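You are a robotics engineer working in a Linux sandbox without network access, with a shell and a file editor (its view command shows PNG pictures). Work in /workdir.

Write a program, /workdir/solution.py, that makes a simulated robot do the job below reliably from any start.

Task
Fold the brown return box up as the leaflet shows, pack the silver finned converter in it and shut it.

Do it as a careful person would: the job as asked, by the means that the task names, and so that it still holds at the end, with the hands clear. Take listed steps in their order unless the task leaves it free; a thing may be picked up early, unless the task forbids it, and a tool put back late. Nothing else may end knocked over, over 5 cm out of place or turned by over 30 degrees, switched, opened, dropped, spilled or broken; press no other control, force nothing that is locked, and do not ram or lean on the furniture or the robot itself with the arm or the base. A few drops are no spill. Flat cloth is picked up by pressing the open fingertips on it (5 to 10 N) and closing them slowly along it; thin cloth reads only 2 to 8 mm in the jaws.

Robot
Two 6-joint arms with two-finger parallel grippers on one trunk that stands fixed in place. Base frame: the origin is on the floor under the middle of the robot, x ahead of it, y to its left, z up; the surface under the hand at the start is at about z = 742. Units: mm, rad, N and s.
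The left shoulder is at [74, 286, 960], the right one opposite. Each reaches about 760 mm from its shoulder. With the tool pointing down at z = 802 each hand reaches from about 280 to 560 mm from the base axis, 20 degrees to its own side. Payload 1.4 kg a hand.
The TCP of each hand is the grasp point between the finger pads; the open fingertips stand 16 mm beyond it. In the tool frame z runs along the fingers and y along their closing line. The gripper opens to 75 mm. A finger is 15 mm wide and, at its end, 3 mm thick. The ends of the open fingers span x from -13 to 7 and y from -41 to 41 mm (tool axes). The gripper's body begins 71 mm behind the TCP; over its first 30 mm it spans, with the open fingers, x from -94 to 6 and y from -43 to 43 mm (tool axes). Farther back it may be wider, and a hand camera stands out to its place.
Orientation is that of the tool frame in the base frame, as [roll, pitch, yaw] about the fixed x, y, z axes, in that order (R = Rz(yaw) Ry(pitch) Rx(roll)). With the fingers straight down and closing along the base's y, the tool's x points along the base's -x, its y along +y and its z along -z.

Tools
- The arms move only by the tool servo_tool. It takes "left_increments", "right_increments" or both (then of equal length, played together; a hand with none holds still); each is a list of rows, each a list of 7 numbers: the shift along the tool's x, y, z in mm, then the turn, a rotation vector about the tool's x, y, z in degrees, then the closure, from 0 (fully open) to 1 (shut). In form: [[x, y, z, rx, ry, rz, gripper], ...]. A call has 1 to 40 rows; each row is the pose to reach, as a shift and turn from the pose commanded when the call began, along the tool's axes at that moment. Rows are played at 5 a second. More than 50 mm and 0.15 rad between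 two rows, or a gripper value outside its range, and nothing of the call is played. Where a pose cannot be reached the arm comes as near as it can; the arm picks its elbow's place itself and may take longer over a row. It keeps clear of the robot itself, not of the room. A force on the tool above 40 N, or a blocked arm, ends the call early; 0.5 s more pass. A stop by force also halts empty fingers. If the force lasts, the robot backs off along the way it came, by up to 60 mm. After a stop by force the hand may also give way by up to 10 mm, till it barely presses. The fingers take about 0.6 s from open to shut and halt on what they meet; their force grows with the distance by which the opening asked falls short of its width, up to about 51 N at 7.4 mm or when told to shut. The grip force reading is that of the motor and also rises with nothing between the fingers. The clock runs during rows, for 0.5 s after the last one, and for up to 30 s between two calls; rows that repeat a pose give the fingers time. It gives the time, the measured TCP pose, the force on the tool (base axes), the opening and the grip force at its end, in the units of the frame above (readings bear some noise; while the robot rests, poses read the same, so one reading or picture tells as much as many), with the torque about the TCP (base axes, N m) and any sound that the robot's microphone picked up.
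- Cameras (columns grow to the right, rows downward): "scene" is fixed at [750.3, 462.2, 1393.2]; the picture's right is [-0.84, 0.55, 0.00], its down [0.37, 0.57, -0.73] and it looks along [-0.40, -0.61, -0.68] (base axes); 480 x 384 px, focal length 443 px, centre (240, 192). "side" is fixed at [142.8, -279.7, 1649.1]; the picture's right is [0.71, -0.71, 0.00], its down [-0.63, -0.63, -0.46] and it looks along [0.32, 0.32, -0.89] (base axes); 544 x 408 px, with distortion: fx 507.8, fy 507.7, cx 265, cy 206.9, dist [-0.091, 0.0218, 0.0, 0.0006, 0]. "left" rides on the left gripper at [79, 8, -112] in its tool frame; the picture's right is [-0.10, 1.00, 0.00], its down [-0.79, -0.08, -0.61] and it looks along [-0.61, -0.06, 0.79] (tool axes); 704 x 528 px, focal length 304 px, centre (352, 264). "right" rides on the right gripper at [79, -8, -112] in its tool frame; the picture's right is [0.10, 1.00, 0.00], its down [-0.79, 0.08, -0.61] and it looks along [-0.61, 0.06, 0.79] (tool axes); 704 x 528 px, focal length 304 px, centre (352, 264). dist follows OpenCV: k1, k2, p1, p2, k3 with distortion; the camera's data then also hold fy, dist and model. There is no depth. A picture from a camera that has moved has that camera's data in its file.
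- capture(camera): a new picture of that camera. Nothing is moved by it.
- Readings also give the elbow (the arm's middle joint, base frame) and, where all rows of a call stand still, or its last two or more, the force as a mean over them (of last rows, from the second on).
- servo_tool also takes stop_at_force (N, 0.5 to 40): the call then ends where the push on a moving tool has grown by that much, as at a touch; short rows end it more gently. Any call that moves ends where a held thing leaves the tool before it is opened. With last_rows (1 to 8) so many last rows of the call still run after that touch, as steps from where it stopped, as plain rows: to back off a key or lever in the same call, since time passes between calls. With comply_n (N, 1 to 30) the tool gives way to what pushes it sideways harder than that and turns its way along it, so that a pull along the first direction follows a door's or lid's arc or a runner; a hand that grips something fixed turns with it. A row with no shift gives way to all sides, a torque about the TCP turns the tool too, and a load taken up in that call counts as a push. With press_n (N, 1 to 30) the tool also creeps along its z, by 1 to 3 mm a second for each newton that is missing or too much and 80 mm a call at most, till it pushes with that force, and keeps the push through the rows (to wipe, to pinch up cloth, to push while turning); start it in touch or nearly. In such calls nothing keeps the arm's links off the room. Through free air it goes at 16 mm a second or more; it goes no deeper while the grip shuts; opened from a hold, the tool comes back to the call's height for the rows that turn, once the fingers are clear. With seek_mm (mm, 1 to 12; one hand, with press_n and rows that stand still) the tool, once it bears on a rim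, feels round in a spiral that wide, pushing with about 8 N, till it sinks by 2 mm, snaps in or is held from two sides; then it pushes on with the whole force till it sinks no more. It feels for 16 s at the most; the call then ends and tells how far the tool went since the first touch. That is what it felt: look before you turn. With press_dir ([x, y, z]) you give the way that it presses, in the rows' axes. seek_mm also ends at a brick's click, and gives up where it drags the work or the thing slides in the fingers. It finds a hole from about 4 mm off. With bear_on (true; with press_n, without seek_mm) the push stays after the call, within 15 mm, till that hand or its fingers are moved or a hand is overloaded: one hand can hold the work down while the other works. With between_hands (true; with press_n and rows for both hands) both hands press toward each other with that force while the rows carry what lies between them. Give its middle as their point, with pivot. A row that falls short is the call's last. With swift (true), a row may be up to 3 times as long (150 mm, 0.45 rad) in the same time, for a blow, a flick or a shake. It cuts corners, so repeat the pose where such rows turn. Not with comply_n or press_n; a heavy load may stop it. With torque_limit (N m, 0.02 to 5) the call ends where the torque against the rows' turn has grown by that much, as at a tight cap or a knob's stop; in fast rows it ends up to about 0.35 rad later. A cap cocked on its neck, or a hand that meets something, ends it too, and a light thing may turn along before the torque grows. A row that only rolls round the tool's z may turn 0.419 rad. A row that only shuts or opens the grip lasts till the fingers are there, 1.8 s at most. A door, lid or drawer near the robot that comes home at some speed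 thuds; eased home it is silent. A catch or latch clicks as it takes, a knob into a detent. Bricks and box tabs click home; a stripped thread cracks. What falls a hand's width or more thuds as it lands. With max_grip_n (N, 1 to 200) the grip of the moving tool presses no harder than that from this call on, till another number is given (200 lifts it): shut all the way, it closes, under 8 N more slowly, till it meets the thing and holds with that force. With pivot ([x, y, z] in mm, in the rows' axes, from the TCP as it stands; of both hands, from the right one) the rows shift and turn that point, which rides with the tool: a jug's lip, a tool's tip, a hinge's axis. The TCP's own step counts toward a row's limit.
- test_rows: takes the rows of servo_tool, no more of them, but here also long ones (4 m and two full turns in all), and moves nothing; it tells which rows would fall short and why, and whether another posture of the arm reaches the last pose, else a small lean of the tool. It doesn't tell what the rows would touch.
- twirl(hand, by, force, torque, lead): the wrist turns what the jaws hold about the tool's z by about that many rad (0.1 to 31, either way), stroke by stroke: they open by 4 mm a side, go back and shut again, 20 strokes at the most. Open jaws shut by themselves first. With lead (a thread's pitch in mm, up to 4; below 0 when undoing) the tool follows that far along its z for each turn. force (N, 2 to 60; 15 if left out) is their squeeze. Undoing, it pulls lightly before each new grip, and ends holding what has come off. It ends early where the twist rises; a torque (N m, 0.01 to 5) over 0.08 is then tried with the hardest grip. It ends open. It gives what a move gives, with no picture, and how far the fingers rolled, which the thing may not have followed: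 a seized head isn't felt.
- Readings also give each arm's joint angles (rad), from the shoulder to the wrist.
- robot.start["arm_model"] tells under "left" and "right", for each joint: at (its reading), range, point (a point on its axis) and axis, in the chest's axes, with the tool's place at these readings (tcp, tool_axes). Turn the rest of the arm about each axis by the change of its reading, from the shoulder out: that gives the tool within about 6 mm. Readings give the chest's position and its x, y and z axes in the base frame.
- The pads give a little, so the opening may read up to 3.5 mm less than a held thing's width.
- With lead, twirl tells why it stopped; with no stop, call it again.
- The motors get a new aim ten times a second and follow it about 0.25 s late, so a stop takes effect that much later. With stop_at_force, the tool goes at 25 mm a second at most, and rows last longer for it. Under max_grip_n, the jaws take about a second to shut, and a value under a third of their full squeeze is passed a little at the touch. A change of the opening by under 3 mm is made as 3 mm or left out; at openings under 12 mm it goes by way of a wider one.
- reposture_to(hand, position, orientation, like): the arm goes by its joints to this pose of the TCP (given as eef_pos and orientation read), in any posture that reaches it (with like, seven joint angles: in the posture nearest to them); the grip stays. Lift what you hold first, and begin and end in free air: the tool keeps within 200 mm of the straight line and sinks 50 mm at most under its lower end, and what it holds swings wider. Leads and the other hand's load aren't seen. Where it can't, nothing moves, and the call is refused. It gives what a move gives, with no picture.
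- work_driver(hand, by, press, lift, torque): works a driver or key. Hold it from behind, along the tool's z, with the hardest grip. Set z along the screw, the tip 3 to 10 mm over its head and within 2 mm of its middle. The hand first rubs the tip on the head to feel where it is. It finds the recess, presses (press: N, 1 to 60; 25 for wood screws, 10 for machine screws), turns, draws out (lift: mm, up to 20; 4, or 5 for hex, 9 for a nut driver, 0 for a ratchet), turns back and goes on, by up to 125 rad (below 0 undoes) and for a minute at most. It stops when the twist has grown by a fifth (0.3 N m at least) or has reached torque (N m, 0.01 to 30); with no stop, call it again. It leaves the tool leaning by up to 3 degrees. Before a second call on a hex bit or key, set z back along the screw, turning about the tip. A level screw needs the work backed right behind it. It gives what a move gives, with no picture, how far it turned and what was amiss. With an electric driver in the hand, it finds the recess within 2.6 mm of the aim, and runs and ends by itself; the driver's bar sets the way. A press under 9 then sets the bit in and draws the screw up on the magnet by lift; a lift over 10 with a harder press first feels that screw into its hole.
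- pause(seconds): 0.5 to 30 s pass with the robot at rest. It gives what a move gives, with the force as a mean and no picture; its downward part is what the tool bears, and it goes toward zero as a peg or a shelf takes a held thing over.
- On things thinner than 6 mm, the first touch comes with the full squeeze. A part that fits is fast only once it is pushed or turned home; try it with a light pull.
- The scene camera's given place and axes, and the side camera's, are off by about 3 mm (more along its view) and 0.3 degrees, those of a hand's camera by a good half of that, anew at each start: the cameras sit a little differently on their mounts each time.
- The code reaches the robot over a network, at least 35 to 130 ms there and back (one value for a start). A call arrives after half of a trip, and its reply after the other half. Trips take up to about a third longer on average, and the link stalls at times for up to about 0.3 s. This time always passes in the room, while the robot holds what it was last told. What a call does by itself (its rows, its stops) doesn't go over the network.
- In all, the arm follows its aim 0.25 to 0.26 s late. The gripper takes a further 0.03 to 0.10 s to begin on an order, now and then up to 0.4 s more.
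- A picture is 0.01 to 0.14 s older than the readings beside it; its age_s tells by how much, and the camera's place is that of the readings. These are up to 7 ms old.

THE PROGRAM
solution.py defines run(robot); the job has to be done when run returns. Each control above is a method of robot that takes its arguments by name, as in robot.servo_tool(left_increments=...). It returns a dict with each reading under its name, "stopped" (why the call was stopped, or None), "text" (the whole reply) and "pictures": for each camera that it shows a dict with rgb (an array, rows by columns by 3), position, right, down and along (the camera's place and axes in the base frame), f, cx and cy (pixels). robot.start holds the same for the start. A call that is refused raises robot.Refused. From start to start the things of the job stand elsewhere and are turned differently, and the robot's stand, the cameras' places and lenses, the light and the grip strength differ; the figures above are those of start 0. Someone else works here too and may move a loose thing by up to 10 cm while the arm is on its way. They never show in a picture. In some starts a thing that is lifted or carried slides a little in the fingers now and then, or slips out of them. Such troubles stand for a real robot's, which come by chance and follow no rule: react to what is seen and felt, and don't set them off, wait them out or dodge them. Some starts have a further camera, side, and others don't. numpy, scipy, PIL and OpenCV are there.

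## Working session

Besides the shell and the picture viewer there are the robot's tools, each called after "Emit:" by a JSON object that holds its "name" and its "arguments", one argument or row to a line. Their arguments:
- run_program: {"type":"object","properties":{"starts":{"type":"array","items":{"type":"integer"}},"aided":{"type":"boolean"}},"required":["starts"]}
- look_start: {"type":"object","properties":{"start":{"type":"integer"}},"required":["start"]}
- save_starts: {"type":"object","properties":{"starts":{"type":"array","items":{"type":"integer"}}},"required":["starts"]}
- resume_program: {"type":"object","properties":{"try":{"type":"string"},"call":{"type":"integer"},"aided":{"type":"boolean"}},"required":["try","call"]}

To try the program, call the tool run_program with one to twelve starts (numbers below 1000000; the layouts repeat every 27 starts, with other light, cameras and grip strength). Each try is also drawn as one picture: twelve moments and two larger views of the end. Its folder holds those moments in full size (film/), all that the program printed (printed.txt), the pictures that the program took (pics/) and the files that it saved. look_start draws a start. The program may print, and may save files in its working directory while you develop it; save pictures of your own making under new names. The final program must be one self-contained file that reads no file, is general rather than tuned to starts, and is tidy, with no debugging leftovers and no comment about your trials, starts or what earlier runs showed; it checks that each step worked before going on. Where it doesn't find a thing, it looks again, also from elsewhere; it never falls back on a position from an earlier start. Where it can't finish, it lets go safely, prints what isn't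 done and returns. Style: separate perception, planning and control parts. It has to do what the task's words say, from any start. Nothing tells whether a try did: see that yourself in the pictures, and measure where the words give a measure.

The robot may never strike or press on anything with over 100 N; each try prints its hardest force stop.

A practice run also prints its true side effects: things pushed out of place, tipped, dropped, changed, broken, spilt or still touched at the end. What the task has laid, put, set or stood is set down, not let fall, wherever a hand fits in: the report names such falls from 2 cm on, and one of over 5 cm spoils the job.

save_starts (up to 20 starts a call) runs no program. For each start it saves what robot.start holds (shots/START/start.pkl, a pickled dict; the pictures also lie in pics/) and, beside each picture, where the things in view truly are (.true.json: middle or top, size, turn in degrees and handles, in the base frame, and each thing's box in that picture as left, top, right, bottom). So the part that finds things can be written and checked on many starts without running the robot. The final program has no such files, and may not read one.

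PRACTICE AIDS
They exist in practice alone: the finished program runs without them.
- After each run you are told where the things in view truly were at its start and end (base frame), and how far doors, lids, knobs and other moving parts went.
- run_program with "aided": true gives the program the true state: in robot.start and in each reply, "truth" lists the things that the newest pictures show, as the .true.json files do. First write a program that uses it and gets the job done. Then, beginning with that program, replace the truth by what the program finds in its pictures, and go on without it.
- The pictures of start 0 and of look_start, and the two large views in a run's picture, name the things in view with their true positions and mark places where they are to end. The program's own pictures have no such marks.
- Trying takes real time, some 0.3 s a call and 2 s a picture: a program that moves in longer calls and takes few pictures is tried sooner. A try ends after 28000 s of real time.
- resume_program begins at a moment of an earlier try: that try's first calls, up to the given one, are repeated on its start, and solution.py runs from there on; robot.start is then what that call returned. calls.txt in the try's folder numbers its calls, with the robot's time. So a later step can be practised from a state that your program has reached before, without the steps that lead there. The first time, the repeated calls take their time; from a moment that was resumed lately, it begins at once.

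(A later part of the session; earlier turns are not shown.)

```bash
cd /workdir; cat src/6_job.py
```

```text
# -------------------------------------------------------------------------------------- the job

PROPPED = ("left side", "right side", "left back ear", "right back ear")
LOCKED = {"front wall": 89, "wall top": 81, "inner wall": 98, "left side": 88, "right side": 88, "left front ear": 90, "right front ear": 90}
DOUBLED_WALL = 10.5
WINGS = ("right wing", "left wing")
LOOKOUTS = ((165, 165), (110, 200), (210, 190))


@dataclass(frozen=True)
class Step:
    """A goal, the test that it is reached, the action that gets there, and the panels that may move meanwhile.

    `fixes` are the angles that the box's make settles once the goal is reached."""

    goal: str
    reached: object
    action: object
    panels: tuple = ()
    attempts: int = 4
    fixes: dict = field(default_factory=dict)


class Job:
    def __init__(self, robot):
        self.rig = Rig(robot)
        self.arms = self.rig.arms
        self.models = {hand: arm.model for hand, arm in self.arms.items()}
        self.box = Box(WORK_CENTRE)
        self.strip = self.sites = self.converter = None
        self.holds = {}
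        self.watched = ()
        self.attempt = 0
        self.creased = set()
        self.packed = False

    def steps(self):
        def folded(name, least):
            return lambda: self.box.angles[name] * np.sign(least) >= abs(least)

        def creased(name):
            return lambda: name in self.creased and self.box.angles[name] > 80

        def box_at(site, distance=12, angle=6):
            return lambda: near(self.box.place, getattr(self.sites, site), distance, angle)

        yield Step("find the blank and calibrate the arms on it", lambda: self.sites is not None, self.calibrate)
        yield Step("put the converter out of the way", self.converter_parked, self.park_converter, attempts=7)
        yield Step("lay the blank straight", box_at("sides"), lambda: self.drag(self.sites.sides), attempts=7)
        for hand in HANDS:
            name = f"{hand} side"
            yield Step(f"fold up the {name}", folded(name, 52), partial(self.fold_side, hand), (name,))
        for hand in HANDS[::-1]:
            side, front, back = (f"{hand} {part}" for part in ("side", "front ear", "back ear"))
            yield Step(f"fold in the {front}", folded(front, 72), partial(self.fold_ear, front, 160, 80), (side, front))
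            yield Step(f"prop the {side} on its back ear", folded(back, -38), partial(self.fold_ear, back, -130, 88), (side, back))
        yield Step("turn the box crosswise", box_at("front"), self.turn_box, PROPPED, 6)
        yield Step("lift the front wall", folded("front wall", 17), self.lift_front, FRONT + PROPPED)
        yield Step("crease the front wall's top", lambda: sum(self.box.angles[name] for name in FRONT) > 65, self.bend_front, FRONT + PROPPED)
        yield Step("roll the inner wall in and its tabs into their slots", folded("front wall", 76), self.lock_front, FRONT + PROPPED, 5, LOCKED)
        yield Step("press the tabs till they click", lambda: self.rig.clicks > 0, self.press_front_wall)
        yield Step("draw the box within reach", box_at("back", 16, 8), lambda: self.move_box_by_clamp(self.sites.back))
        for hand in HANDS:
            name = f"{hand} back ear"
            yield Step(f"fold in the {name}", folded(name, 45), partial(self.fold_in_back_ear, name), (name,))
            yield Step(f"crease the {name}", creased(name), partial(self.crease_back_ear, name), (name,))
        yield Step("raise the back wall", folded("back wall", 26), self.raise_back_wall, ("back wall", "lid"))
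        for name in WINGS:
            yield Step(f"fold the {name}", folded(name, 66), partial(self.fold_wing, name), ("back wall", name))
        for name in WINGS:
            yield Step(f"crease the {name}", creased(name), partial(self.crease_wing, name), ("back wall", name))
        yield Step("set the box down for packing", box_at("packing", 16, 8), lambda: self.move_box_by_clamp(self.sites.packing))
        yield Step("fold the flap", folded("flap", 56), self.fold_flap, ("back wall", "lid", "flap"))
        yield Step("pack the converter", lambda: self.packed, self.pack, ("back wall",), attempts=6)
        yield Step("shut the lid", lambda: self.box.angles["back wall"] > 78 < self.box.angles["lid"], self.shut, ("back wall", "lid"))

    def achieve(self, step):
        """Work at a step until a look at the box shows that it is done."""
        self.watched = step.panels
        for self.attempt in range(step.attempts):
            if step.reached():
                break
            try:
                step.action()
                self.look()
            except Trouble as trouble:
                print(f"Trying to {step.goal}: {trouble}.")
                self.start_afresh()
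        if not step.reached():
            return False
        self.expect(step.fixes)
        return True

    def start_afresh(self):
        self.let_go()
        try:
            if self.sites is not None:
                self.look()
        except Trouble as trouble:
            print(f"Looking again: {trouble}.")

    def let_go(self):
        """Both hands let go of what they hold and draw clear of the box."""
        for hand in sorted(HANDS, key=lambda hand: hand in self.holds):
            for _ in range(3):
                try:
                    self.release(hand)
                    break
                except Trouble as trouble:
                    print(f"Drawing back the {hand} hand: {trouble}.")

    # Looking

    def free_hands(self):
        """The hands that hold nothing; the one that reaches farther across comes first."""
        return sorted(set(HANDS) - set(self.holds), key=lambda hand: SIDE_OF[hand] * (self.arms[hand].aim.point[1] - self.box.place[1]))

    def views_from(self, place, out, height, opening=0):
        """Views by the free hands alone: an arm under load bends, which puts its camera off."""
        hands = self.free_hands()
        for hand in hands:
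            self.rig.hop(hand, perch(hand, place, out, height, opening))
        return [self.rig.view(hand) for hand in hands]

    def look(self):
        """Find the box anew, from other places too if need be."""
        for lookout in LOOKOUTS:
            views = self.views_from(self.box.place, *lookout)
            box = find_box(views, self.box, self.watched)
            if box is not None:
                self.box = box
                return views
        raise Trouble("the box is not to be seen")

    def check_box_in_place(self):
        before = self.box.place
        self.look()
        if not near(before, self.box.place, 12, 7):
            raise Trouble("the box has moved")

    def find_blank(self):
        for offset in (0, -70, 70):
            views = self.views_from(WORK_CENTRE + (0, offset, 0), 130, 200, WIDE_OPEN)
            for view in views:
                box = search_box([view], Box(WORK_CENTRE), 200, 180)
                if blank_in_camera(view, box) is not None:
                    return box
        raise Trouble("the blank is not to be seen")

    def calibrate(self):
        """Both cameras view the flat blank from many postures, which tells where the hands truly are."""
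        self.box = self.find_blank()
        views = self.views_from(self.box.place, *LOOKOUTS[0], WIDE_OPEN)
        for hand in HANDS:
            self.rig.hop(OTHER[hand], aside(OTHER[hand], self.box.place))
            for aim in calibration_aims(self.models[hand], hand, self.box):
                self.rig.hop(hand, aim)
                views.append(self.rig.view(hand))
            self.rig.hop(hand, perch(hand, self.box.place))
        views += self.views_from(self.box.place, *LOOKOUTS[0], WIDE_OPEN)
        poses = [blank_in_camera(view, search_box([view], self.box, 60, 18)) for view in views]
        sightings = [(view, *found) for view, found in zip(views, poses) if found is not None]
        if min(sum(view.hand == hand for view, _, _ in sightings) for hand in HANDS) < 12:
            raise Trouble("the blank shows in too few pictures")
        errors, place, misses = calibrate(self.models, sightings, self.box.place)
        if np.percentile(misses, 90) > 12:
            raise Trouble("the blank has moved")
        for hand, arm in self.arms.items():
            tips = tips_in_camera(arm.model, [view for view in views if view.hand == hand])
            arm.recalibrate(errors[hand], tips)
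        for view in views:
            view.camera = self.models[view.hand].camera(view.joints)
        self.box = Box(place)
        self.strip = find_strip(views, self.box)
        self.sites = choose_sites(self.strip)

    def locate_converter(self):
        """Look for the converter where it was seen last, then all over the strip."""
        self.let_go()
        spots = [(self.strip.front + x, self.strip.right + y) for x, y in ((130, 110), (250, 130), (60, 190), (250, 280), (130, 300))]
        for x, y in ([] if self.converter is None else [self.converter[:2] + (0, 60)]) + spots:
            self.converter = find_converter(self.views_from((x, y), 110, 190), self.strip, np.array([x + 40, y - 30]), 250)
            if self.converter is not None:
                return
        raise Trouble("the converter is not to be seen")

    # Holding and working

    def release(self, hand):
        """The hand lets go, draws back along its fingers and rises."""
        arm = self.arms[hand]
        aim = arm.aim.eased()
        if aim.point[2] < TABLE + 100:
            loose = aim.opened(0 if arm.opening < 1.2 else max(aim.opening, 24 if arm.opening < 7.5 else 45))
            away = loose.raised(6).drawn_back(45)
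            self.rig.run(hand, Stroke([arm.aim.eased(0.5), aim], 10, 0), Stroke([loose], rest=2, grip=FULL_GRIP),
                         Stroke([loose.raised(6), away, away.raised(max(TABLE + 105 - away.point[2], 0))], 15, 0))
        self.holds.pop(hand, None)

    def hold(self, hand, plan):
        """Hold the box down at the planned spot, unless the hand does so already."""
        if self.holds.get(hand) is plan:
            return
        self.let_go()
        self.holds[hand] = plan
        self.rig.hop(OTHER[hand], perch(OTHER[hand], self.box.place))
        self.rig.hop(hand, plan(self.box, hand).raised(67))
        self.check_box_in_place()
        self.rig.run(hand, *press_strokes(plan(self.box, hand)))
        self.check_box_in_place()

    def clamp(self):
        """The right hand takes the box by its doubled front wall, unless it has it already."""
        if self.holds.get("right") is on_front_wall:
            return
        self.let_go()
        self.look()
        self.holds["right"] = on_front_wall
        self.perform("right", [Stroke([on_front_wall(self.box, z, 36) for z in (85, 52)]), Stroke([on_front_wall(self.box, 14, 36)], 10),
                               Stroke([on_front_wall(self.box, 14, 0)], rest=6, grip=30)])
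        if not 5 < self.arms["right"].opening < 14:
            raise Trouble("the fingers missed the front wall")
        self.check_box_in_place()

    def perform(self, hand, strokes):
        self.rig.hop(hand, strokes[0].aims[0])
        self.rig.run(hand, *strokes)

    def pinch(self, hand, pinch):
        self.perform(hand, pinch.take)
        if not 0.8 < self.arms[hand].opening < 5:
            raise Trouble("the fingers missed the card")
        self.rig.run(hand, *pinch.turn, *pinch.let_go)

    def squeeze(self, name, strokes):
        """The left hand squeezes a crease flat, which two layers of card between its fingers confirm."""
        self.perform("left", strokes[:-1])
        if 4 < self.arms["left"].opening < 9.5:
            self.creased.add(name)
            self.expect({name: 94})
        self.rig.run("left", strokes[-1])

    def expect(self, angles):
        self.box = self.box.folded(angles)

    def move_box_by_clamp(self, site):
        self.clamp()
        if not near(self.box.place, site, 12, 6):
            grasp = inv(self.box.frame) @ self.arms["right"].aim.pose
            start, end = (Aim(frame @ grasp, 0) for frame in (self.box.frame, on_table(site)))
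            self.rig.run("right", Stroke([start.raised(4), end.raised(4), end.pushing((0, 0, -10))], 10, 2, 0.06))
            self.box = self.box.at(site)
            self.look()

    def carry_converter(self, plan):
        """Take the converter where it is seen from right above it, and set it down as planned."""
        for _ in range(3):
            carry = plan(self.converter)
            if carry is None:
                raise Trouble("the converter is out of reach")
            hand, arm, before = carry.hand, self.arms[carry.hand], self.converter
            self.rig.hop(OTHER[hand], aside(OTHER[hand], self.box.place))
            self.rig.hop(hand, carry.take.opened(WIDE_OPEN).raised(67))
            self.converter = find_converter([self.rig.view(hand)], self.strip, before, 130)
            if self.converter is None:
                raise Trouble("the converter is gone")
            if norm(self.converter[:2] - before[:2]) < 25 and abs(wrap(self.converter[2] - before[2], 180)) < 15:
                break
        carry = plan(self.converter)
        if carry is None or carry.hand != hand:
            raise Trouble("the converter has moved")
        self.perform(hand, [Stroke([carry.take.opened(WIDE_OPEN).raised(height) for height in (67, 35)], within=3, tries=2)])
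        self.rig.run(hand, Stroke([carry.take.opened(WIDE_OPEN).moved(arm.bias * (1, 1, 0))], 12), Stroke([carry.take], rest=5, grip=FULL_GRIP))
        if not 44 < arm.opening < 55:
            self.open_and_rise(hand, WIDE_OPEN)
            raise Trouble("the fingers missed the converter")
        try:
            self.rig.play(hand, arm.path(Stroke(carry.way, 12)))
            self.rig.run(hand, Stroke(carry.way[-1:], within=2))
            self.rig.play(hand, arm.path(Stroke([carry.put.moved(arm.bias * (1, 1, 0))], 6, 2)))
            self.converter = np.r_[carry.put.point[:2], wrap(place_of(carry.put.pose)[2], 180)]
        except Trouble:
            if arm.opening > 40:
                self.rig.play(hand, arm.path(Stroke([arm.aim.moved((0, 0, carry.put.point[2] - arm.aim.point[2]))], 6)))
            raise
        finally:
            self.open_and_rise(hand, 57)

    def open_and_rise(self, hand, opening):
        loose = self.arms[hand].aim.eased().opened(opening)
        self.rig.run(hand, Stroke([loose], rest=3), Stroke([loose.raised(70)], 10, 0))

    # The steps' actions

    def converter_parked(self):
        return self.converter is not None and near(self.converter, self.sites.parking, 28, 14)

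    def park_converter(self):
        if covers(self.box, self.sites.parking, 45):
            return self.drag(self.box.place + (0, 70, 0))
        self.locate_converter()
        if not self.converter_parked():
            self.carry_converter(partial(plan_parking, self.models, self.strip, self.sites.parking))
            self.locate_converter()

    def drag(self, goal):
        route = drag_route(self.strip, self.box, goal)
        hand, strokes = drag_strokes(self.models, route)
        self.rig.hop(OTHER[hand], aside(OTHER[hand], self.box.place))
        self.perform(hand, strokes)
        self.box = self.box.at(route[-1])

    def fold_side(self, hand):
        self.hold(OTHER[hand], hold_on_base)
        self.perform(hand, side_strokes(self.box, hand, 18 + self.attempt))
        self.expect({f"{hand} side": 69})

    def fold_ear(self, name, goal, wall_angle):
        hand = name.split()[0]
        self.hold(OTHER[hand], hold_on_lid)
        pinch = ear_pinch(self.models[hand], self.box, name, goal, wall_angle)
        self.pinch(hand, pinch)
        self.expect({name: spring_back(pinch.angle)})
        if goal < 0:
            self.expect({f"{hand} side": 80})

    def turn_box(self):
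        self.let_go()
        self.look()
        hand, pinch, end = carry_by_side(self.models, self.box, self.sites.front)
        self.rig.hop(OTHER[hand], aside(OTHER[hand], self.box.place))
        self.pinch(hand, pinch)
        self.box = end

    def lift_front(self):
        self.hold("left", hold_between_ears)
        self.perform("right", front_lift_strokes(self.box, 12 + 2 * self.attempt))
        self.expect({"front wall": 36, "wall top": 2})

    def bend_front(self):
        self.hold("left", hold_between_ears)
        self.perform("right", front_bend_strokes(self.box))
        self.expect({"front wall": 53, "wall top": 33, "inner wall": 8})

    def lock_front(self):
        self.hold("left", hold_between_ears)
        if self.box.angles["wall top"] + self.box.angles["inner wall"] > 88:
            self.perform("right", front_unbend_strokes(self.box))
            self.expect({"front wall": 25, "wall top": 30, "inner wall": 40})
            self.bend_front()
            self.look()
        self.rig.clicks = 0
        self.roll_inner_wall()
        self.press_tabs()
        if self.rig.clicks:
            self.expect(LOCKED)
        else:
            self.holds["left"] = hold_between_ears
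            self.perform("left", press_strokes(hold_between_ears(self.box, "left")))
        self.release("right")

    def roll_inner_wall(self):
        """The right hand brings the inner wall's tabs over their slots, and keeps them there."""
        right = self.arms["right"]
        self.perform("right", front_roll_strokes(self.box))
        if right.tips()[2, 3] > TABLE + 27:
            self.expect({"front wall": 53, "wall top": 50})
            raise Trouble("the inner wall does not pass the ears")
        self.expect({"front wall": 53, "wall top": 50, "inner wall": 55})
        self.rig.run("right", *front_squeeze_strokes(self.box))
        for _ in range(2):
            if right.opening > DOUBLED_WALL:
                self.rig.run("right", *regrip_strokes(self.box))
        if not 6 < right.opening < 15:
            raise Trouble("the doubled wall is not between the fingers")
        self.rig.run("right", Stroke([Aim(right.tips(), 0).pushing((0, 0, -3))], grip=12))

    def bear_on_wall_top(self):
        """The left hand stops holding the box, which then goes with the right one, and presses on the doubled wall."""
        left, right = self.arms["left"], self.arms["right"]
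        offset = self.box.place - (*right.tips()[:2, 3], 0)
        self.holds.clear()
        self.rig.run("left", lift_stroke(left.aim))
        for _ in range(3):
            self.box = self.box.at(offset + (*right.tips()[:2, 3], 0))
            self.perform("left", wall_top_strokes(self.box))
            if left.tips()[2, 3] > TABLE + 33:
                return
            self.rig.run("left", *off_wall_top_strokes(self.box, Aim(left.tips(), 0)))
            offset[:2] -= 3 * self.box.frame[:2, 0]

    def press_tabs(self):
        """The left hand presses harder each time, till the tabs click."""
        self.bear_on_wall_top()
        bearing = self.arms["left"].aim
        for grip, share in ((12, 1), (22, 1.35), (16, 1.7)):
            slide, let_be = tab_strokes(self.box, grip)
            self.rig.run("left", Stroke([bearing.eased(share)]))
            for strokes in (slide, let_be):
                if not self.rig.clicks:
                    self.rig.run("right", *strokes)
            self.rig.run("left", Stroke([bearing.eased(0.4)]))
            if self.rig.clicks:
                break
            self.rig.run("right", *regrip_strokes(self.box))
        self.leave_wall_top(bearing.eased(0.4))

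    def leave_wall_top(self, bearing):
        """The right hand holds the box down while the left comes off it. A finger that sticks in the card is worked loose."""
        right = self.arms["right"]
        self.rig.run("right", Stroke([Aim(right.tips(), 0)], rest=3, grip=35), Stroke([Aim(right.tips(), 0).pushing((0, 0, -14))]))
        for twist_angle in (20, -20, 30):
            self.rig.run("left", *off_wall_top_strokes(self.box, bearing))
            if norm(right.shortfall(right.aim)) < 22:
                return
            twisted = replace(bearing, pose=bearing.pose @ pose(rz(twist_angle)), opening=16)
            self.rig.run("left", Stroke([bearing.raised(10), twisted.raised(10), bearing.raised(10)], 8))

    def press_front_wall(self):
        self.let_go()
        self.hold("right", hold_on_front_wall)

    def fold_in_back_ear(self, name):
        self.hold("right", hold_on_front_wall)
        pinch = ear_pinch(self.models["left"], self.box, name, 150, 88, 9)
        self.pinch("left", pinch)
        self.expect({name: spring_back(pinch.angle)})

    def crease_back_ear(self, name):
        self.hold("right", hold_on_front_wall)
        self.squeeze(name, ear_squeeze_strokes(self.box, name))

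    def raise_back_wall(self):
        self.clamp()
        level = self.arms["right"].aim.eased()
        reach, swing = lid_raise_strokes(self.box)
        self.rig.run("right", Stroke([pitched(self.box, level, 10)], 5, 1, 0.04))
        try:
            self.perform("left", reach)
        finally:
            self.rig.run("right", Stroke([level.pushing((0, 0, -8))], 5, 1, 0.04))
        self.rig.run("left", *swing)
        self.expect({"back wall": 43})

    def fold_wing(self, name):
        self.move_box_by_clamp(self.sites.left_wing if name == "left wing" else self.sites.right_wing)
        pinch = wing_pinch(self.models["left"], self.box, name)
        self.pinch("left", pinch)
        self.expect({name: spring_back(pinch.angle)})

    def crease_wing(self, name):
        self.move_box_by_clamp(self.sites.creasing)
        self.rig.run("right", Stroke([self.arms["right"].aim.pushing((0, 0, -20))], 5))
        self.squeeze(name, wing_squeeze_strokes(self.box, name))

    def fold_flap(self):
        self.hold("right", hold_on_front_wall)
        pinch = flap_pinch(self.models["left"], self.box)
        self.pinch("left", pinch)
        self.expect({"flap": spring_back(pinch.angle), "back wall": 22})

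    def converter_in_box(self):
        place = find_converter(self.look(), self.strip, self.box.place, 40, TABLE + CARD)
        return place is not None and abs(wrap(place[2] - self.box.place[2] - 90, 180)) < 25

    def pack(self):
        self.let_go()
        if self.attempt == 0 or not self.converter_in_box():
            self.locate_converter()
            self.look()
            turning, inside = apply(self.box.frame, [(-115, 0, 0), (1.7, 0, 0)])
            self.carry_converter(lambda start: plan_carry(self.models, start, turning, (*inside[:2], self.box.place[2] + 90), CARD, 48))
        self.packed = self.converter_in_box()

    def shut(self):
        self.hold("right", hold_on_front_wall)
        self.perform("left", lid_over_strokes(self.box))
        self.holds.clear()
        for hand, stroke in tuck_strokes(self.box):
            self.rig.run(hand, stroke)
        self.expect({"back wall": 88, "lid": 93, "flap": 90})


def run(robot):
    job = Job(robot)
    steps = list(job.steps())
    for index, step in enumerate(steps):
        if not job.achieve(step):
            job.let_go()
            print("Not done:", "; ".join(left.goal for left in steps[index:]) + ".")
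            return
    print("The box is folded, packed and shut.")
```

```bash
cd /workdir; cat src/5_planning.py
```

```text
# ------------------------------------------------------------------------------------- planning

WORK_CENTRE = np.array([380.0, 80.0, 0.0])
SHELF_FRONT, SHELF_TOP = 165, 850
CONVERTER_WEIGHT = 2.5
HAND_CORNERS = np.array([(x, s * y, z) for s in (1, -1) for x, y, z in
                         [(0, 42, 0), (-94, 50, -66), (-94, 50, -107), (102, 25, -108), (102, 25, -150), (-44, 31, -200)]])


@dataclass(frozen=True)
class Sites:
    """Places on the bench that both hands reach, each turned so that the creases to be folded suit the wrists."""

    sides: np.ndarray
    front: np.ndarray
    back: np.ndarray
    right_wing: np.ndarray
    left_wing: np.ndarray
    creasing: np.ndarray
    packing: np.ndarray
    parking: np.ndarray


def choose_sites(strip):
    y_lengthwise = np.clip(92, strip.right + 190, strip.left - 140)
    y = np.clip(62, strip.right + 175, strip.left - 125)
    x_props_on_bench = max(385, strip.front + 125)
    x_parking = min(max(560, x_props_on_bench + 148), strip.back - 62)
    x_back = min(385, x_parking - 175)
    y_wings = np.clip(-10, strip.right + 128, strip.left - 220)
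    places = [(366, y_lengthwise, 2), (x_props_on_bench, y, 90), (x_back, y, 90), (395, y_wings, 120), (425, y_wings, 92),
              (375, y, 82), (x_back - 8, max(50, strip.right + 175), 89), (x_parking, strip.right + 47, 0)]
    return Sites(*np.array(places, float))


def covers(box, place, margin):
    """Whether the flat blank comes within the margin of a place."""
    return norm(apply(box.frame, at_height(EDGE_POINTS, 0))[:, :2] - place[:2], axis=1).min() < margin


def facing(azimuth, tilt):
    """Fingers pointing down and, by the tilt, toward the azimuth, with the camera behind them."""
    return rz(azimuth) @ ry(-tilt) @ DOWN


def spot(frame, point, rotation, opening, force=(0, 0, 0), finger=0, x=0):
    """An aim in a frame's axes, for the pad of one finger (1 or -1) or for the middle between them."""
    contact = np.array([x, finger * opening / 2, 0.0])
    return Aim(frame @ pose(rotation, point - rotation @ contact), opening, frame[:3, :3] @ force, contact)


def lengthwise(box, u, v, z, tilt, opening=0, force=(0, 0), finger=0, skew=0):
    """An aim with the jaws closing along u and the fingers tilted toward +u; the force is along u and z."""
    rotation = rz(skew) @ ry(-tilt) @ rz(-90) @ DOWN
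    return spot(box.frame, (u, v, z), rotation, opening, (force[0], 0, force[1]), finger)


def reachable(model, poses, margin=0.06):
    """How many of the poses, from the first on, the hand can go through."""
    joints = model.posture(poses[0], margin)
    for count, T in enumerate(poses):
        joints = None if joints is None else model.solve(T, joints, margin)
        if joints is None:
            return count
    return len(poses)


def clear_of_shelf(T, margin=20):
    corners = apply(T, HAND_CORNERS)
    return ((corners[:, 0] > SHELF_FRONT + margin) | (corners[:, 2] > SHELF_TOP + margin)).all()


def perch(hand, place, out=165, height=165, opening=0):
    """Where a hand waits beside a place, with its camera looking at it."""
    side = SIDE_OF[hand]
    position = (np.clip(place[0] - 35, 270, 420), place[1] + side * out, TABLE + height)
    return Aim(pose(rx(-side * 20) @ DOWN, position), opening)


def aside(hand, place):
    """Where a hand waits while the other one needs all the room."""
    return Aim(pose(facing(0, 15), (320, place[1] + SIDE_OF[hand] * 300, TABLE + 220)), 0)


def calibration_aims(model, hand, box, count=20):
    """Views of the blank from postures as unlike as may be, in an order that keeps the moves short."""
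    random, middle = np.random.default_rng(0), (box.place + WORK_CENTRE) / 2
    outline, found = apply(box.frame, at_height(EDGE_POINTS[::8], 0)), []
    for _ in range(6000):
        x, y, z, heading, tilt, lean, roll = random.uniform((-70, -100, 85, -50, -10, -25, -100), (70, 100, 170, 50, 55, 25, 100))
        T = pose(rz(heading - SIDE_OF[hand] * 50) @ ry(-tilt) @ rx(lean) @ rz(roll) @ DOWN, (middle[0] + x, middle[1] + y, TABLE + z))
        offsets = apply(T, HAND_CORNERS) - (*box.place[:2], TABLE)
        high_enough = (offsets[:, 2] > np.where(np.abs(offsets[:, 1]) > 170, 150, 80)).all()
        safe = high_enough and offsets[:, 0].max() < 170 and (SIDE_OF[hand] * offsets[:, 1]).min() > -150
        local = apply(inv(T @ inv(FINGERTIPS) @ model.mount), outline)
        sideways, down = (local[:, :2] / np.maximum(local[:, 2:], 1)).T
        in_view = (np.abs(sideways) < 1.05) & (down > -0.78) & ((down < -0.2) | ((down < 0.2) & (np.abs(sideways) > 0.62)))
        if safe and in_view.mean() > 0.55 and clear_of_shelf(T, 45) and len(found) < 6 * count:
            joints = model.posture(T, 0.12)
            if joints is not None:
                found.append((joints * (2, 2, 2, 1, 1, 0.6), Aim(T, WIDE_OPEN)))
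    chosen = found[:1]
    while len(chosen) < min(count, len(found)):
        chosen.append(max(found, key=lambda view: min(norm(view[0] - other[0]) for other in chosen)))
    return [aim for _, aim in sorted(chosen, key=lambda view: view[0][5])]


def drag_route(strip, box, goal):
    """Places that take the flat blank toward the goal, clear of the strip's border and of the parked converter.

    The blank turns with the fingers only while it slides, so it goes to and fro for as long as the turn needs."""
    across = apply(pose(rz(box.place[2])), at_height(EDGE_POINTS, 0))[:, 1]
    y = np.clip(goal[1], strip.right + 80 - across[EDGE_POINTS[:, 0] > 90].min(), strip.left + 5 - across.max())
    end, turn = np.array([goal[0], y]), np.clip(wrap(goal[2] - box.place[2]), -50, 50)
    rounds = int(np.ceil((abs(turn) / 0.12 - norm(end - box.place[:2]) - 25) / 100))
    points = np.array([box.place[:2], end] + [end + (50 if strip.back > 680 else -50, 0), end] * rounds)
    travel = np.r_[0, np.cumsum(norm(np.diff(points, axis=0), axis=1))]
    return np.c_[points, box.place[2] + turn * travel / max(travel[-1], 1)]


def drag_strokes(models, route):
    """The hand that slides the flat blank along the route under its fingertips, and its strokes."""
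    for u in (0, -30, 30):
        for hand in sorted(HANDS, key=lambda h: -SIDE_OF[h] * route[0][1]):
            heading = np.clip(-SIDE_OF[hand] * 60 + route[0][2], -80, 80) - route[0][2]
            aims = [spot(on_table(place), (u, 0, 3), facing(heading, 0), 70, (0, 0, -15)) for place in route]
            poses = [aim.pose for aim in (aims[0].raised(70), *aims)]
            if reachable(models[hand], poses, 0.12) == len(poses) and all(map(clear_of_shelf, poses)):
                slide = []
                for start, end in zip(aims, aims[1:]):
                    pull = 6.3 * (end.point - start.point) / max(norm(end.point - start.point), 5)
                    slide += [start, start.pushing(start.force + pull), end.pushing(end.force + pull)]
                return hand, press_strokes(aims[0]) + [Stroke(slide, 6, 2, 0.04), Stroke(aims[-1:], 5, 2), lift_stroke(aims[-1])]
    raise Trouble("the blank is out of reach")


def press_strokes(aim):
    return [Stroke([aim.raised(67), aim.raised(11)]), Stroke([aim.eased(), aim.pushing(aim.force * (0, 0, 0.5)), aim], 5)]


def lift_stroke(aim, height=70):
    return Stroke([aim.eased(0.5), aim.eased(), aim.raised(height)], 20, 0)


def hold_on_base(box, hand):
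    """The holder also pushes across the base, against the finger that prises the far side."""
    side = SIDE_OF[hand]
    return spot(box.frame, (0, side * 52, 3), facing(-side * 82, 36 + 3 * side), 45, (0, -side * 7, -22), x=7)


def hold_on_lid(box, hand):
    side = SIDE_OF[hand]
    return spot(box.frame, (150, side * 72, 3), facing(-side * 70, 33), 40, (0, 0, -15), x=7)


def hold_between_ears(box, hand):
    return lengthwise(box, 34, 12, 5, -44, force=(0, -27))


def hold_on_front_wall(box, hand, force=24):
    return lengthwise(box, -35, -10, 40, 70, force=(0, -force))


def side_strokes(box, hand, firmness):
    """A finger pad prises the side's edge off the bench by friction, if need be, goes under it and sweeps it over."""
    side, width, effort = SIDE_OF[hand], 38, 3.5
    crease, upright = box.frame @ pose(rz(side * 90), (0, side * 81.5, 0)), rz(-side * 90) @ DOWN

    def pad(out, z, force=(0, 0), tilt=7):
        return spot(crease, (out, 0, z), ry(tilt) @ upright, 30, (force[0], 0, force[1]), side)

    def prised(angle, push):
        c, s = cos_sin(0.75 * angle)
        lift = min(angle / 14, 1.3) * effort + min(angle / 2 - 2, 1.5)
        return pad((width - 2) * c, width * np.sin(angle * DEG), (-push * c - lift * s, -push * s + lift * c))

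    def swept(angle, load=1.0):
        (c, s), (cd, sd) = cos_sin(angle), cos_sin(max(angle, 60))
        lift = effort * load
        push = lift / np.tan(np.clip(angle + 30, 16, 90) * DEG)
        z = max(1.5 + width * s - 1.5 * c - 8 * sd, 0.5)
        return pad(width * c + 1.5 * s - 8 * cd, z, (-push * c - lift * s, -push * s + lift * c), 30)

    prise = [
        Stroke([pad(48, 70), pad(47, 14)]),
        Stroke([pad(45, 1, (0, -3))], 5),
        Stroke([pad(38, 0, (-2, -3)), pad(37, 0, (-0.4 * firmness, -3)), pad(36, 0, (-0.7 * firmness, -5)), pad(35, 0, (-firmness, -5))], 3),
        Stroke([prised(angle, 0.86 * firmness) for angle in range(0, 37, 3)], 5, 2),
        Stroke([prised(36, 0.4 * firmness), pad(36, 19), pad(48, 16)], 6, 0),
    ]
    return (prise if box.angles[hand + " side"] < 16 else [Stroke([pad(52, 70, tilt=30), pad(50, 16, tilt=30)])]) + [
        Stroke([pad(48, 3, tilt=30), pad(45, 0, (0, -4), 30), pad(34, 0, (-3, -4), 30), pad(32, 0, (-4, -3), 30)], 3),
        Stroke([swept(angle) for angle in (*range(16, 48, 4), *range(48, 149, 10))], 10, 2),
        Stroke([swept(125, 0), swept(100, 0), pad(10, 43, tilt=30), pad(18, 75, tilt=30)], 12, 0),
    ]


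def astride(box, name, angles, point, fingers, camera):
    """The pose of fingertips on both faces of a panel, at a point and along directions of the flat blank."""
    fingers, camera = np.array(fingers, float), np.array(camera, float)
    rotation = np.array([camera, np.cross(fingers, camera), fingers]).T
    return box.folded(angles).panels[name] @ pose(rotation, (*point, CARD / 2))


def spring_back(angle):
    """Where a crease comes to rest after it has been folded to that angle."""
    return 0.6 * np.sign(angle) * max(abs(angle) - 13, 0)


@dataclass(frozen=True)
class Pinch:
    """Strokes that take a panel by its faces, turn it to `angle` and let it go."""

    take: list
    turn: list
    let_go: list
    angle: float


def plan_pinch(model, grasp, position, now, goal, flips=(1, -1), least_skew=0):
    """A pinch that gets far toward the goal; grasp(angle, flip) is the fingertips' pose on the panel.

    Where the wrist needs it, the jaws come onto the panel askew and wider open; they turn it as they shut."""
    way, options = np.sign(goal - now), []
    step = 5 * way
    for flip in flips:
        for skew in range(least_skew, 31 + least_skew // 2, 5):
            angles = np.r_[np.arange(now + skew * way, goal, step), goal]
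            first = Aim(pose(grasp(angles[0], flip)[:3, :3], position) @ shift((skew / 6, 0, 0)), 40 + skew / 6)
            count = reachable(model, [first.drawn_back(52).pose] + [grasp(a, flip) for a in angles]) - 1
            if count > 0:
                options.append((angles[count - 1] * way - skew, flip, angles[:count], first))
                break
    if not options:
        raise Trouble("a panel is out of reach")
    _, flip, angles, first = max(options, key=lambda option: option[:2])
    rest = spring_back(angles[-1])
    held = [Aim(grasp(a, flip), 0) for a in angles]
    back = [Aim(grasp(a, flip), 0) for a in np.r_[np.arange(angles[-1], rest, -1.4 * step), rest]]
    loose = back[-1].opened(20)
    return Pinch([Stroke([first.drawn_back(52), first.drawn_back(2)], 15), Stroke([held[0].opened(14), held[0]], 8, 2)],
                 [Stroke(held, 8, 2)], [Stroke(back + [loose] * 3 + [loose.drawn_back(55).opened(24)], 12, 0)], angles[-1])


def ear_pinch(model, box, name, goal, wall_angle, lean=0):
    wall, side, end = PANELS[name][0], SIDE_OF[name.split()[0]], 1 if "back" in name else -1
    c, s = cos_sin(lean)

    def grasp(angle, flip, wall_angle=wall_angle):
        point = (end * (79 + lean / 4.5), side * (98.5 + lean / 4.5))
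        return astride(box, name, {wall: wall_angle, name: angle}, point, (end * s, -side * c, 0), (-end * flip * c, -flip * side * s, 0))

    now = box.angles[name]
    return plan_pinch(model, grasp, grasp(now, 1, box.angles[wall])[:3, 3], now, goal)


def wing_pinch(model, box, name):
    side, (c, s) = SIDE_OF[name.split()[0]], cos_sin(25)

    def grasp(angle, flip):
        return astride(box, name, {name: angle}, (144, side * 100), (-c, -side * s, 0), (flip * s, -flip * side * c, 0))

    now = box.angles[name]
    return plan_pinch(model, grasp, grasp(now, 1)[:3, 3], now, 160, (1,), 35 if side > 0 and now < 20 else 0)


def flap_pinch(model, box):
    """The lid is lowered as the flap comes up, which spares the wrist."""
    raised = box.angles["back wall"]

    def grasp(angle, flip):
        angles = {"back wall": np.interp(angle, (0, 40, 100), (raised, raised - 2, 8)), "flap": angle}
        return astride(box, "flap", angles, (188, 40), (-1, 0, 0), (0, flip, 0))

    now = box.angles["flap"]
    return plan_pinch(model, grasp, astride(box, "flap", {}, (188, 40), (-1, 0, 0), (0, 1, 0))[:3, 3], now, 140, (1,))


def wing_squeeze_strokes(box, name):
    """Open jaws astride the lid sweep the wing down onto it and squeeze the crease; the last stroke lets go."""
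    side, lid = SIDE_OF[name.split()[0]], box.panels["lid"]
    skew, outside, over = (0, -38, 16) if side > 0 else (15, -28, 30)

    def jaws(inward, opening, low=0, back=0, push=0, dip=5):
        rotation = ry(-dip) @ rz(skew) @ np.array([[0, 0, -1], [1, 0, 0], [0, -1, 0]])
        position = np.array([137, side * (77 - inward), low + opening / 2]) - back * rotation[:, 2]
        return Aim(lid @ pose(rotation, position), opening, -side * push * lid[:3, 1])

    return [
        Stroke([jaws(outside, 60, -26, 75), jaws(outside, 60, -26), jaws(outside, 28, -8)], 10, 2),
        Stroke([jaws(outside + 20, 28, -7), jaws(outside + 32, 24, -2, push=1.5)], 5),
        Stroke([jaws(over, 21, 1, push=2.5)], 5, 2),
        Stroke([jaws(over, 0, 5, dip=0)], 5, 5),
        Stroke([jaws(over, 22)] * 2 + [jaws(over - 10, 60, -14)] * 2 + [jaws(over - 10, 60, -14, 85)], 12),
    ]


def ear_squeeze_strokes(box, name):
    """Open jaws astride the side wall sweep its back ear up to it and squeeze the crease; the last stroke lets go."""
    side = SIDE_OF[name.split()[0]]

    def jaws(u, opening, z=17, push=0, outside=6):
        return spot(box.frame, (u, side * (83 + outside - opening / 2), z), facing(180, 12), opening, (-push, 0, 0))

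    start, wide = (np.interp(box.angles[name], (45, 76), values) for values in ((92, 71), (32, 42)))
    return [
        Stroke([jaws(start, wide, 85), jaws(start, wide, 52), jaws(start, wide)], 15),
        Stroke([jaws(48, wide), jaws(32, min(wide, 36), push=1), jaws(20, 26, push=1.5), jaws(17, 20, push=1)], 5),
        Stroke([jaws(17, 0, outside=-3)], 5, 5),
        Stroke([jaws(17, 24)] * 2 + [jaws(20, 24, 48), jaws(20, 24, 85)], 12, 0),
    ]


def carry_by_side(models, box, goal):
    """The hand and the pinch on a side wall that slide the box farthest toward the goal, and where it gets to."""
    way = np.r_[goal[:2] - box.place[:2], wrap(goal[2] - box.place[2])]
    count = int(max(norm(way[:2]) / 25, abs(way[2]) / 10)) + 1
    boxes, options = [box.at(box.place + way * k / count) for k in range(count + 1)], []
    for hand in HANDS:
        for wall, side in (("left side", 1), ("right side", -1)):
            for flip in (1, -1):
                def grasp(b, angle=78, up=0):
                    return astride(b, wall, {wall: angle}, (0, side * (99.5 + up)), (0, -side, 0), (-flip, 0, 0))

                first = Aim(pose(grasp(box)[:3, :3], grasp(box, box.angles[wall] + 3)[:3, 3]), 36)
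                poses = [first.drawn_back(55).pose] + [grasp(b, up=2) for b in boxes]
                reached = min(reachable(models[hand], poses), sum(np.cumprod([clear_of_shelf(T) for T in poses]))) - 1
                if box.angles[wall] > 45 and reached > 1:
                    loose = Aim(grasp(boxes[reached - 1], 75), 20)
                    take = [Stroke([first.drawn_back(55), first.drawn_back(2)]), Stroke([Aim(grasp(box, 76), 14), Aim(grasp(box), 0)], 8, 2)]
                    slide = [Stroke([Aim(T, 0) for T in poses[1:reached + 1]], 10, 2, 0.08)]
                    let_go = [Stroke([loose] * 3 + [loose.drawn_back(55).opened(24)], 12, 0)]
                    options.append(((reached, hand, side, flip), Pinch(take, slide, let_go, 78), boxes[reached - 1]))
    if not options:
        raise Trouble("the box's sides are out of reach")
    rank, pinch, end = max(options, key=lambda option: option[0])
    return rank[1], pinch, end


FRONT_LINE = 12


def panel_in_box(name, angles):
    """The pose of a panel in the box's own frame."""
    box = Box(np.zeros(3)).folded(angles)
    return inv(box.frame) @ box.panels[name]


def inner_wall_frame(wall, top, inner):
    return panel_in_box("inner wall", {"front wall": wall, "wall top": top, "inner wall": inner})


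def front_lift_strokes(box, firmness):
    """A finger pad prises the three front panels off the bench by friction on their edge and lifts them."""
    def pad(u, z, force=(0, 0)):
        return lengthwise(box, u, FRONT_LINE, z, 6, 40, force, -1)

    def lifted(t):
        inner = min(12, 0.3 * t)
        u, _, z = apply(inner_wall_frame(0.4 * t, 0.6 * t - inner, inner), (-129, 0, 0))
        return pad(u + 2, z, (np.interp(z, (15, 50), (firmness, 5)), np.interp(z, (0, 10, 30), (1, 2, 1.5))))

    return [
        Stroke([pad(-139, 70), pad(-138, 14)]),
        Stroke([pad(-136, 1, (0, -3))], 5),
        Stroke([pad(-129, 0, (2, -3)), pad(-128, 0, (0.4 * firmness, -3)), pad(-127, 0, (0.7 * firmness, -4)), pad(-127, 0, (firmness, -4))], 3),
        Stroke([lifted(t) for t in range(0, 25, 2)], 5),
        Stroke([lifted(t) for t in range(26, 61, 3)], 5),
        Stroke([pad(-95, 54, (3.5, 1)), pad(-60, 62, (3, 0))], 5),
        Stroke([pad(-95, 52), pad(-125, 52), pad(-155, 50), pad(-160, 100)], 8, 0),
    ]


def behind_inner_wall(box, wall, bend, tilt, opening, force, radius):
    """The nearer finger's back on the inner wall, which is bent by `bend` from the front wall."""
    top = np.interp(bend, (0, 20, 70, 150, 180), (0, 10, 58, 72, 90))
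    frame = inner_wall_frame(wall, top, bend - top)
    u, _, z = apply(frame, (-94 - radius, 0, 0)) - np.interp(wall + bend, (120, 200), (3, 0)) * (ry(-tilt) @ (1, 0, 0))
    return lengthwise(box, u, FRONT_LINE, z, tilt, opening, force * frame[(0, 2), 2], 1)


def front_bend_strokes(box):
    """Stand the front wall against the ears and crease its top, then let it spring back."""
    def finger(u, z, force=(0, 0), opening=34):
        return lengthwise(box, u, FRONT_LINE, z, 32, opening, force, 1)

    def under(radius, angle, force=(0, 0)):
        c, s = cos_sin(angle)
        return finger(-49 - radius * c, max(radius * s, 12), force, 34 if radius < 70 else 14)

    behind = partial(behind_inner_wall, box)
    wall, bent = min(box.angles["front wall"], 50), np.clip(box.angles["wall top"] + box.angles["inner wall"], 5, 30)
    bends = ((bent + 8, 32, 34, 4, 18), (40, 32, 36, 5.5, 22), (55, 32, 38, 6, 25), (72, 30, 39, 7, 25), (85, 30, 39, 8, 25))
    return [
        Stroke([finger(-155, 90, opening=14), under(108, wall - 12), under(91, wall - 14), under(76, wall - 8),
                under(68, wall + 1, (2, 1)), under(66, max(wall + 5, 47), (2.5, 1))], 8),
        Stroke([behind(angle, bent + 5, 32, 34, 2.6, 15) for angle in range(62, 87, 6)], 6),
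        Stroke([behind(92, *bend) for bend in bends], within=2, tries=2),
        Stroke([behind(90, 60, 32, 40, 2, 25), behind(75, 45, 32, 40, 0, 25), finger(-60, 68), finger(-100, 66), finger(-110, 100)], 8),
    ]


def front_unbend_strokes(box):
    """Hook a sprung inner wall from inside and lay it back, or it would sweep the ears along as the wall rises."""
    def tip(u, z, force=(0, 0)):
        return lengthwise(box, u, FRONT_LINE, z, 0, 0, force)

    def inside(top, inner, force):
        frame = inner_wall_frame(0, top, inner)
        u, _, z = apply(frame, (-120, 0, CARD + 2))
        return tip(u, z, -force * frame[(0, 2), 2])

    return [
        Stroke([tip(-16, 90), tip(-16, 36)], 15),
        Stroke([tip(-30, 36, (-1, 0)), tip(-55, 36, (-1, 0)), inside(52, 56, 1), inside(30, 40, 1), inside(14, 25, 1)], 5, 3),
        Stroke([inside(30, 40, 0), tip(-70, 42), tip(-55, 90)], 8, 0),
    ]


def front_roll_strokes(box):
    """Roll the inner wall over the ears and down into the box, so that the doubled wall comes between the jaws."""
    def behind(wall, least_bend, more_bend, *values):
        return behind_inner_wall(box, wall, max(least_bend, bent + more_bend), *values, 28)

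    wall, bent = min(box.angles["front wall"], 53), box.angles["wall top"] + box.angles["inner wall"]
    rising = ((wall - 13, 40, -5, 0), (wall - 7, 44, 0, 0), (wall + 5, 52, 4, 1), (58, 52, 5, 1), (70, 60, 8, 2))
    rising = [behind(*angles, 32, 42, force) for *angles, force in rising]
    rolls = ((80, 68, 10, 32, 42, 3), (85, 76, 13, 32, 42, 4), (87, 90, 18, 28, 42, 7), (88, 104, 24, 20, 40, 8), (88, 120, 34, 10, 36, 8))
    return [
        Stroke([rising[0].moved(box.frame[:3, :3] @ (-20, 0, 50))] + rising, 6),
        Stroke([behind(*roll) for roll in rolls], within=2, tries=2),
        Stroke([lengthwise(box, -51.5, FRONT_LINE, 6, 0, 29, (0, -6), -1)], 4),
    ]


def front_squeeze_strokes(box):
    """Draw the inner wall to the front wall by its very edge, and lift it as the tabs come over the base."""
    def jaws(z, opening, up):
        return lengthwise(box, -51, FRONT_LINE, z, 0, opening, (0, up), -1)

    return [Stroke([jaws(5, 23, -4), jaws(5, 18, -3), jaws(7, 14, 0)], 1),
            Stroke([on_front_wall(box, 16, 14, 4, FRONT_LINE, 10)], 3, 0, 0.06),
            Stroke([on_front_wall(box, 18, 0, 3, FRONT_LINE, 10)], rest=5, grip=35)]


def on_front_wall(box, z, opening, up=0, v=0, lean=0):
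    """Jaws astride the doubled front wall."""
    return spot(box.frame, (-45.7, v, z), rx(lean) @ rz(-90) @ DOWN, opening, (0, 0, up))


def tab_strokes(box, grip):
    """Strokes that slide lightly down the doubled wall, which drags the tabs into their slots, and strokes that let it be."""
    def jaws(z, opening, up):
        return on_front_wall(box, z, opening, up, FRONT_LINE, 10)

    slide = [Stroke([jaws(18 - k, 0, -2 * k) for k in range(1, 13)], rest=2, grip=grip), Stroke([jaws(6, 0, -push) for push in (16, 8, 3)])]
    return slide, [Stroke([jaws(8, 14, 0)], rest=3, grip=FULL_GRIP), Stroke([jaws(14, 14, 0)], 3, 2)]


def regrip_strokes(box):
    """Take the doubled wall anew, low enough to draw the tabs over the base."""
    def jaws(opening):
        return on_front_wall(box, 14, opening, 0, FRONT_LINE, 10)

    return [Stroke([jaws(15)], within=3, grip=FULL_GRIP), Stroke([jaws(0)], rest=5)]


def wall_top_strokes(box):
    """The left finger's flared edge comes across the doubled wall's top, from over the box, and presses on it."""
    def bar(u, z, force=0, v=58):
        return spot(box.frame, (u, v, z), facing(192, 55) @ rz(-122), 0, (0, 0, -force))

    return [
        Stroke([bar(35, 90, v=45), bar(-25, 64)], 15, 0),
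        Stroke([bar(-52, 54)], within=2, tries=2),
        Stroke([bar(-52, 43), *(bar(-52, 41, force) for force in (4, 8, 11, 14))], 3, 2),
    ]


def off_wall_top_strokes(box, aim):
    """The finger rises straight up before it draws back, for its edge bites into the card."""
    above = aim.raised(TABLE + 58 - aim.point[2])
    away = [above.moved(box.frame[:3, :3] @ offset) for offset in ((25, 0, 16), (85, 7, 34))]
    return [Stroke([aim.eased(0.5), aim.eased(), above], 8, 2), Stroke([above], within=4), Stroke(away, 8, 1)]


def pitched(box, aim, angle):
    """The aim of the hand on the front wall that tips the box up on that wall's foot."""
    foot = box.frame @ shift((-50.5, 0, 0))
    return Aim(foot @ pose(ry(-angle)) @ inv(foot) @ aim.pose, aim.opening)


def lid_raise_strokes(box):
    """Shut fingers go under the lid while the box is tipped, and then swing the back wall up with it."""
    def tip(u, z, tilt, force=(0, 0)):
        return lengthwise(box, u, 0, z, -tilt, 0, force, skew=np.interp(u, (60, 160), (0, 34)))

    def under(radius, angle, force=0):
        c, s = cos_sin(angle)
        return tip(49 + radius * c, 1.5 + radius * s, np.interp(angle, (20, 70), (56, 45)), (-force * s, force * c))

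    reach = [Stroke([tip(235, 90, 56), tip(232, 18, 56)]),
             Stroke([under(135, 6), under(132, 14, 1), under(130, 20, 1)], 8)]
    swing = [Stroke([under(np.interp(angle, (20, 60), (130, 115)), angle, 1.4) for angle in range(25, 81, 5)], 10),
             Stroke([under(115, angle, 1.6) for angle in (85, 90, 95, 100)], 10, 2),
             Stroke([under(115, angle) for angle in range(90, 29, -10)] + [tip(215, 60, 50), tip(215, 150, 45)], 15)]
    return reach, swing


def on_lid(box, wall, lid, force, radius=56, tilt=45):
    """Shut fingers on the lid's outer face."""
    frame = panel_in_box("lid", {"back wall": wall, "lid": lid})
    u, _, z = apply(frame, (87 + radius, 0, -2))
    return lengthwise(box, u, 10, z, -tilt, 0, force * frame[(0, 2), 2], skew=np.interp(wall + lid, (30, 100), (36, 10)))


def lid_over_strokes(box):
    """Stand the back wall up and bring the lid half way over, so that its wings enter the box."""
    return [
        Stroke([lengthwise(box, u, 10, z, -56, skew=36) for u, z in ((214, 100), (208, 14), (155, 14))], 12),
        Stroke([on_lid(box, wall, 0, 1.5, np.interp(wall, (20, 70), (68, 58)), np.interp(wall, (20, 70), (56, 45))) for wall in range(15, 91, 5)], 10),
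        Stroke([on_lid(box, 90, lid, np.interp(lid, (0, 12), (1.8, 3))) for lid in range(0, 46, 5)], 6),
    ]


def tuck_strokes(box):
    """Strokes for each hand in turn: the left lowers the lid while the right guides the flap behind the front wall."""
    def tip(u, z, tilt, force=0):
        return lengthwise(box, u, 0, z, tilt, 0, (force, 0))

    flush = lengthwise(box, -31, -10, 41, 72, force=(0, -8))
    return [
        ("right", Stroke([tip(-45, 55, 68), tip(-80, 55, 50), tip(-80, 52, 15)], 10)),
        ("left", Stroke([on_lid(box, 90, lid, 3) for lid in (55, 63)], within=1.5)),
        ("right", Stroke([tip(-62, 49, 15)], within=2, tries=2)),
        ("right", Stroke([tip(-48, 46, 15, 1.5), tip(-36, 44, 22, 3)], within=1.5)),
        ("left", Stroke([on_lid(box, 90, lid, 3.5) for lid in (70, 77)], within=1.5)),
        ("right", Stroke([tip(-60, 60, 30), tip(-100, 90, 35)], 8)),
        ("right", Stroke([flush.raised(34), flush.raised(17)])),
        ("right", Stroke([flush.eased(), flush.eased(0.6), flush], 4, 2)),
        ("left", Stroke([on_lid(box, 90, 90, 0).raised(height) for height in (18, 70)], 5)),
        ("right", Stroke([flush.eased(), flush.raised(14), flush.raised(50)], 3)),
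    ]


@dataclass(frozen=True)
class Carry:
    """The hand that carries the converter, and its aims: on the converter where it lies, on the way, and at the goal."""

    hand: str
    take: Aim
    way: list
    put: Aim


def plan_carry(models, start, turning_point, goal, floor=0.0, height=15.0):
    """The most upright grip that takes the converter low over the bench to a point with room to turn it,
    from there at `height` to the goal, and down onto the floor; None if there is no such grip."""
    least = wrap(goal[2] - start[2], 180)
    for tilt in (0, 10, 20, 28, -10, -20):
        for hand in HANDS[::-1]:
            for flip in (0, 180):
                grip = rz(flip) @ (9 * np.tan(tilt * DEG), 0, 3 + abs(tilt) / 14)
                for turn in (least, least - np.copysign(180, least)):
                    def held(position, share, z):
                        frame = shift((0, 0, z)) @ on_table((*position[:2], start[2] + share * turn))
                        return Aim(frame @ pose(facing(flip, tilt), grip), 0, np.array([0, 0, CONVERTER_WEIGHT]))

                    take, put = held(start, 0, 0).eased(), held(goal, 1, floor).pushing((0, 0, -3))
                    way = [held(start, 0, 15), *(held(turning_point, share, 15) for share in np.linspace(0, 1, 7)),
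                           held(turning_point, 1, height), held(goal, 1, height)]
                    poses = [aim.pose for aim in (take.raised(67), take, *way, put, put.raised(70))]
                    if reachable(models[hand], poses, 0.08) == len(poses) and all(map(clear_of_shelf, poses)):
                        return Carry(hand, take, way, put)
    return None


def plan_parking(models, strip, parking, start):
    """A carry to the parking place or, failing that, to a place on the way where a better grip may be had."""
    far, close = ((min(start[0] + ahead, 430), strip.right + 85, 45) for ahead in (85, 50))
    for turning_point, goal in ((far, parking), (far, (far[0], *parking[1:])), (far, far), (close, (close[0], *parking[1:]))):
        carry = plan_carry(models, start, turning_point, goal)
        if carry is not None:
            return carry
    return None
```

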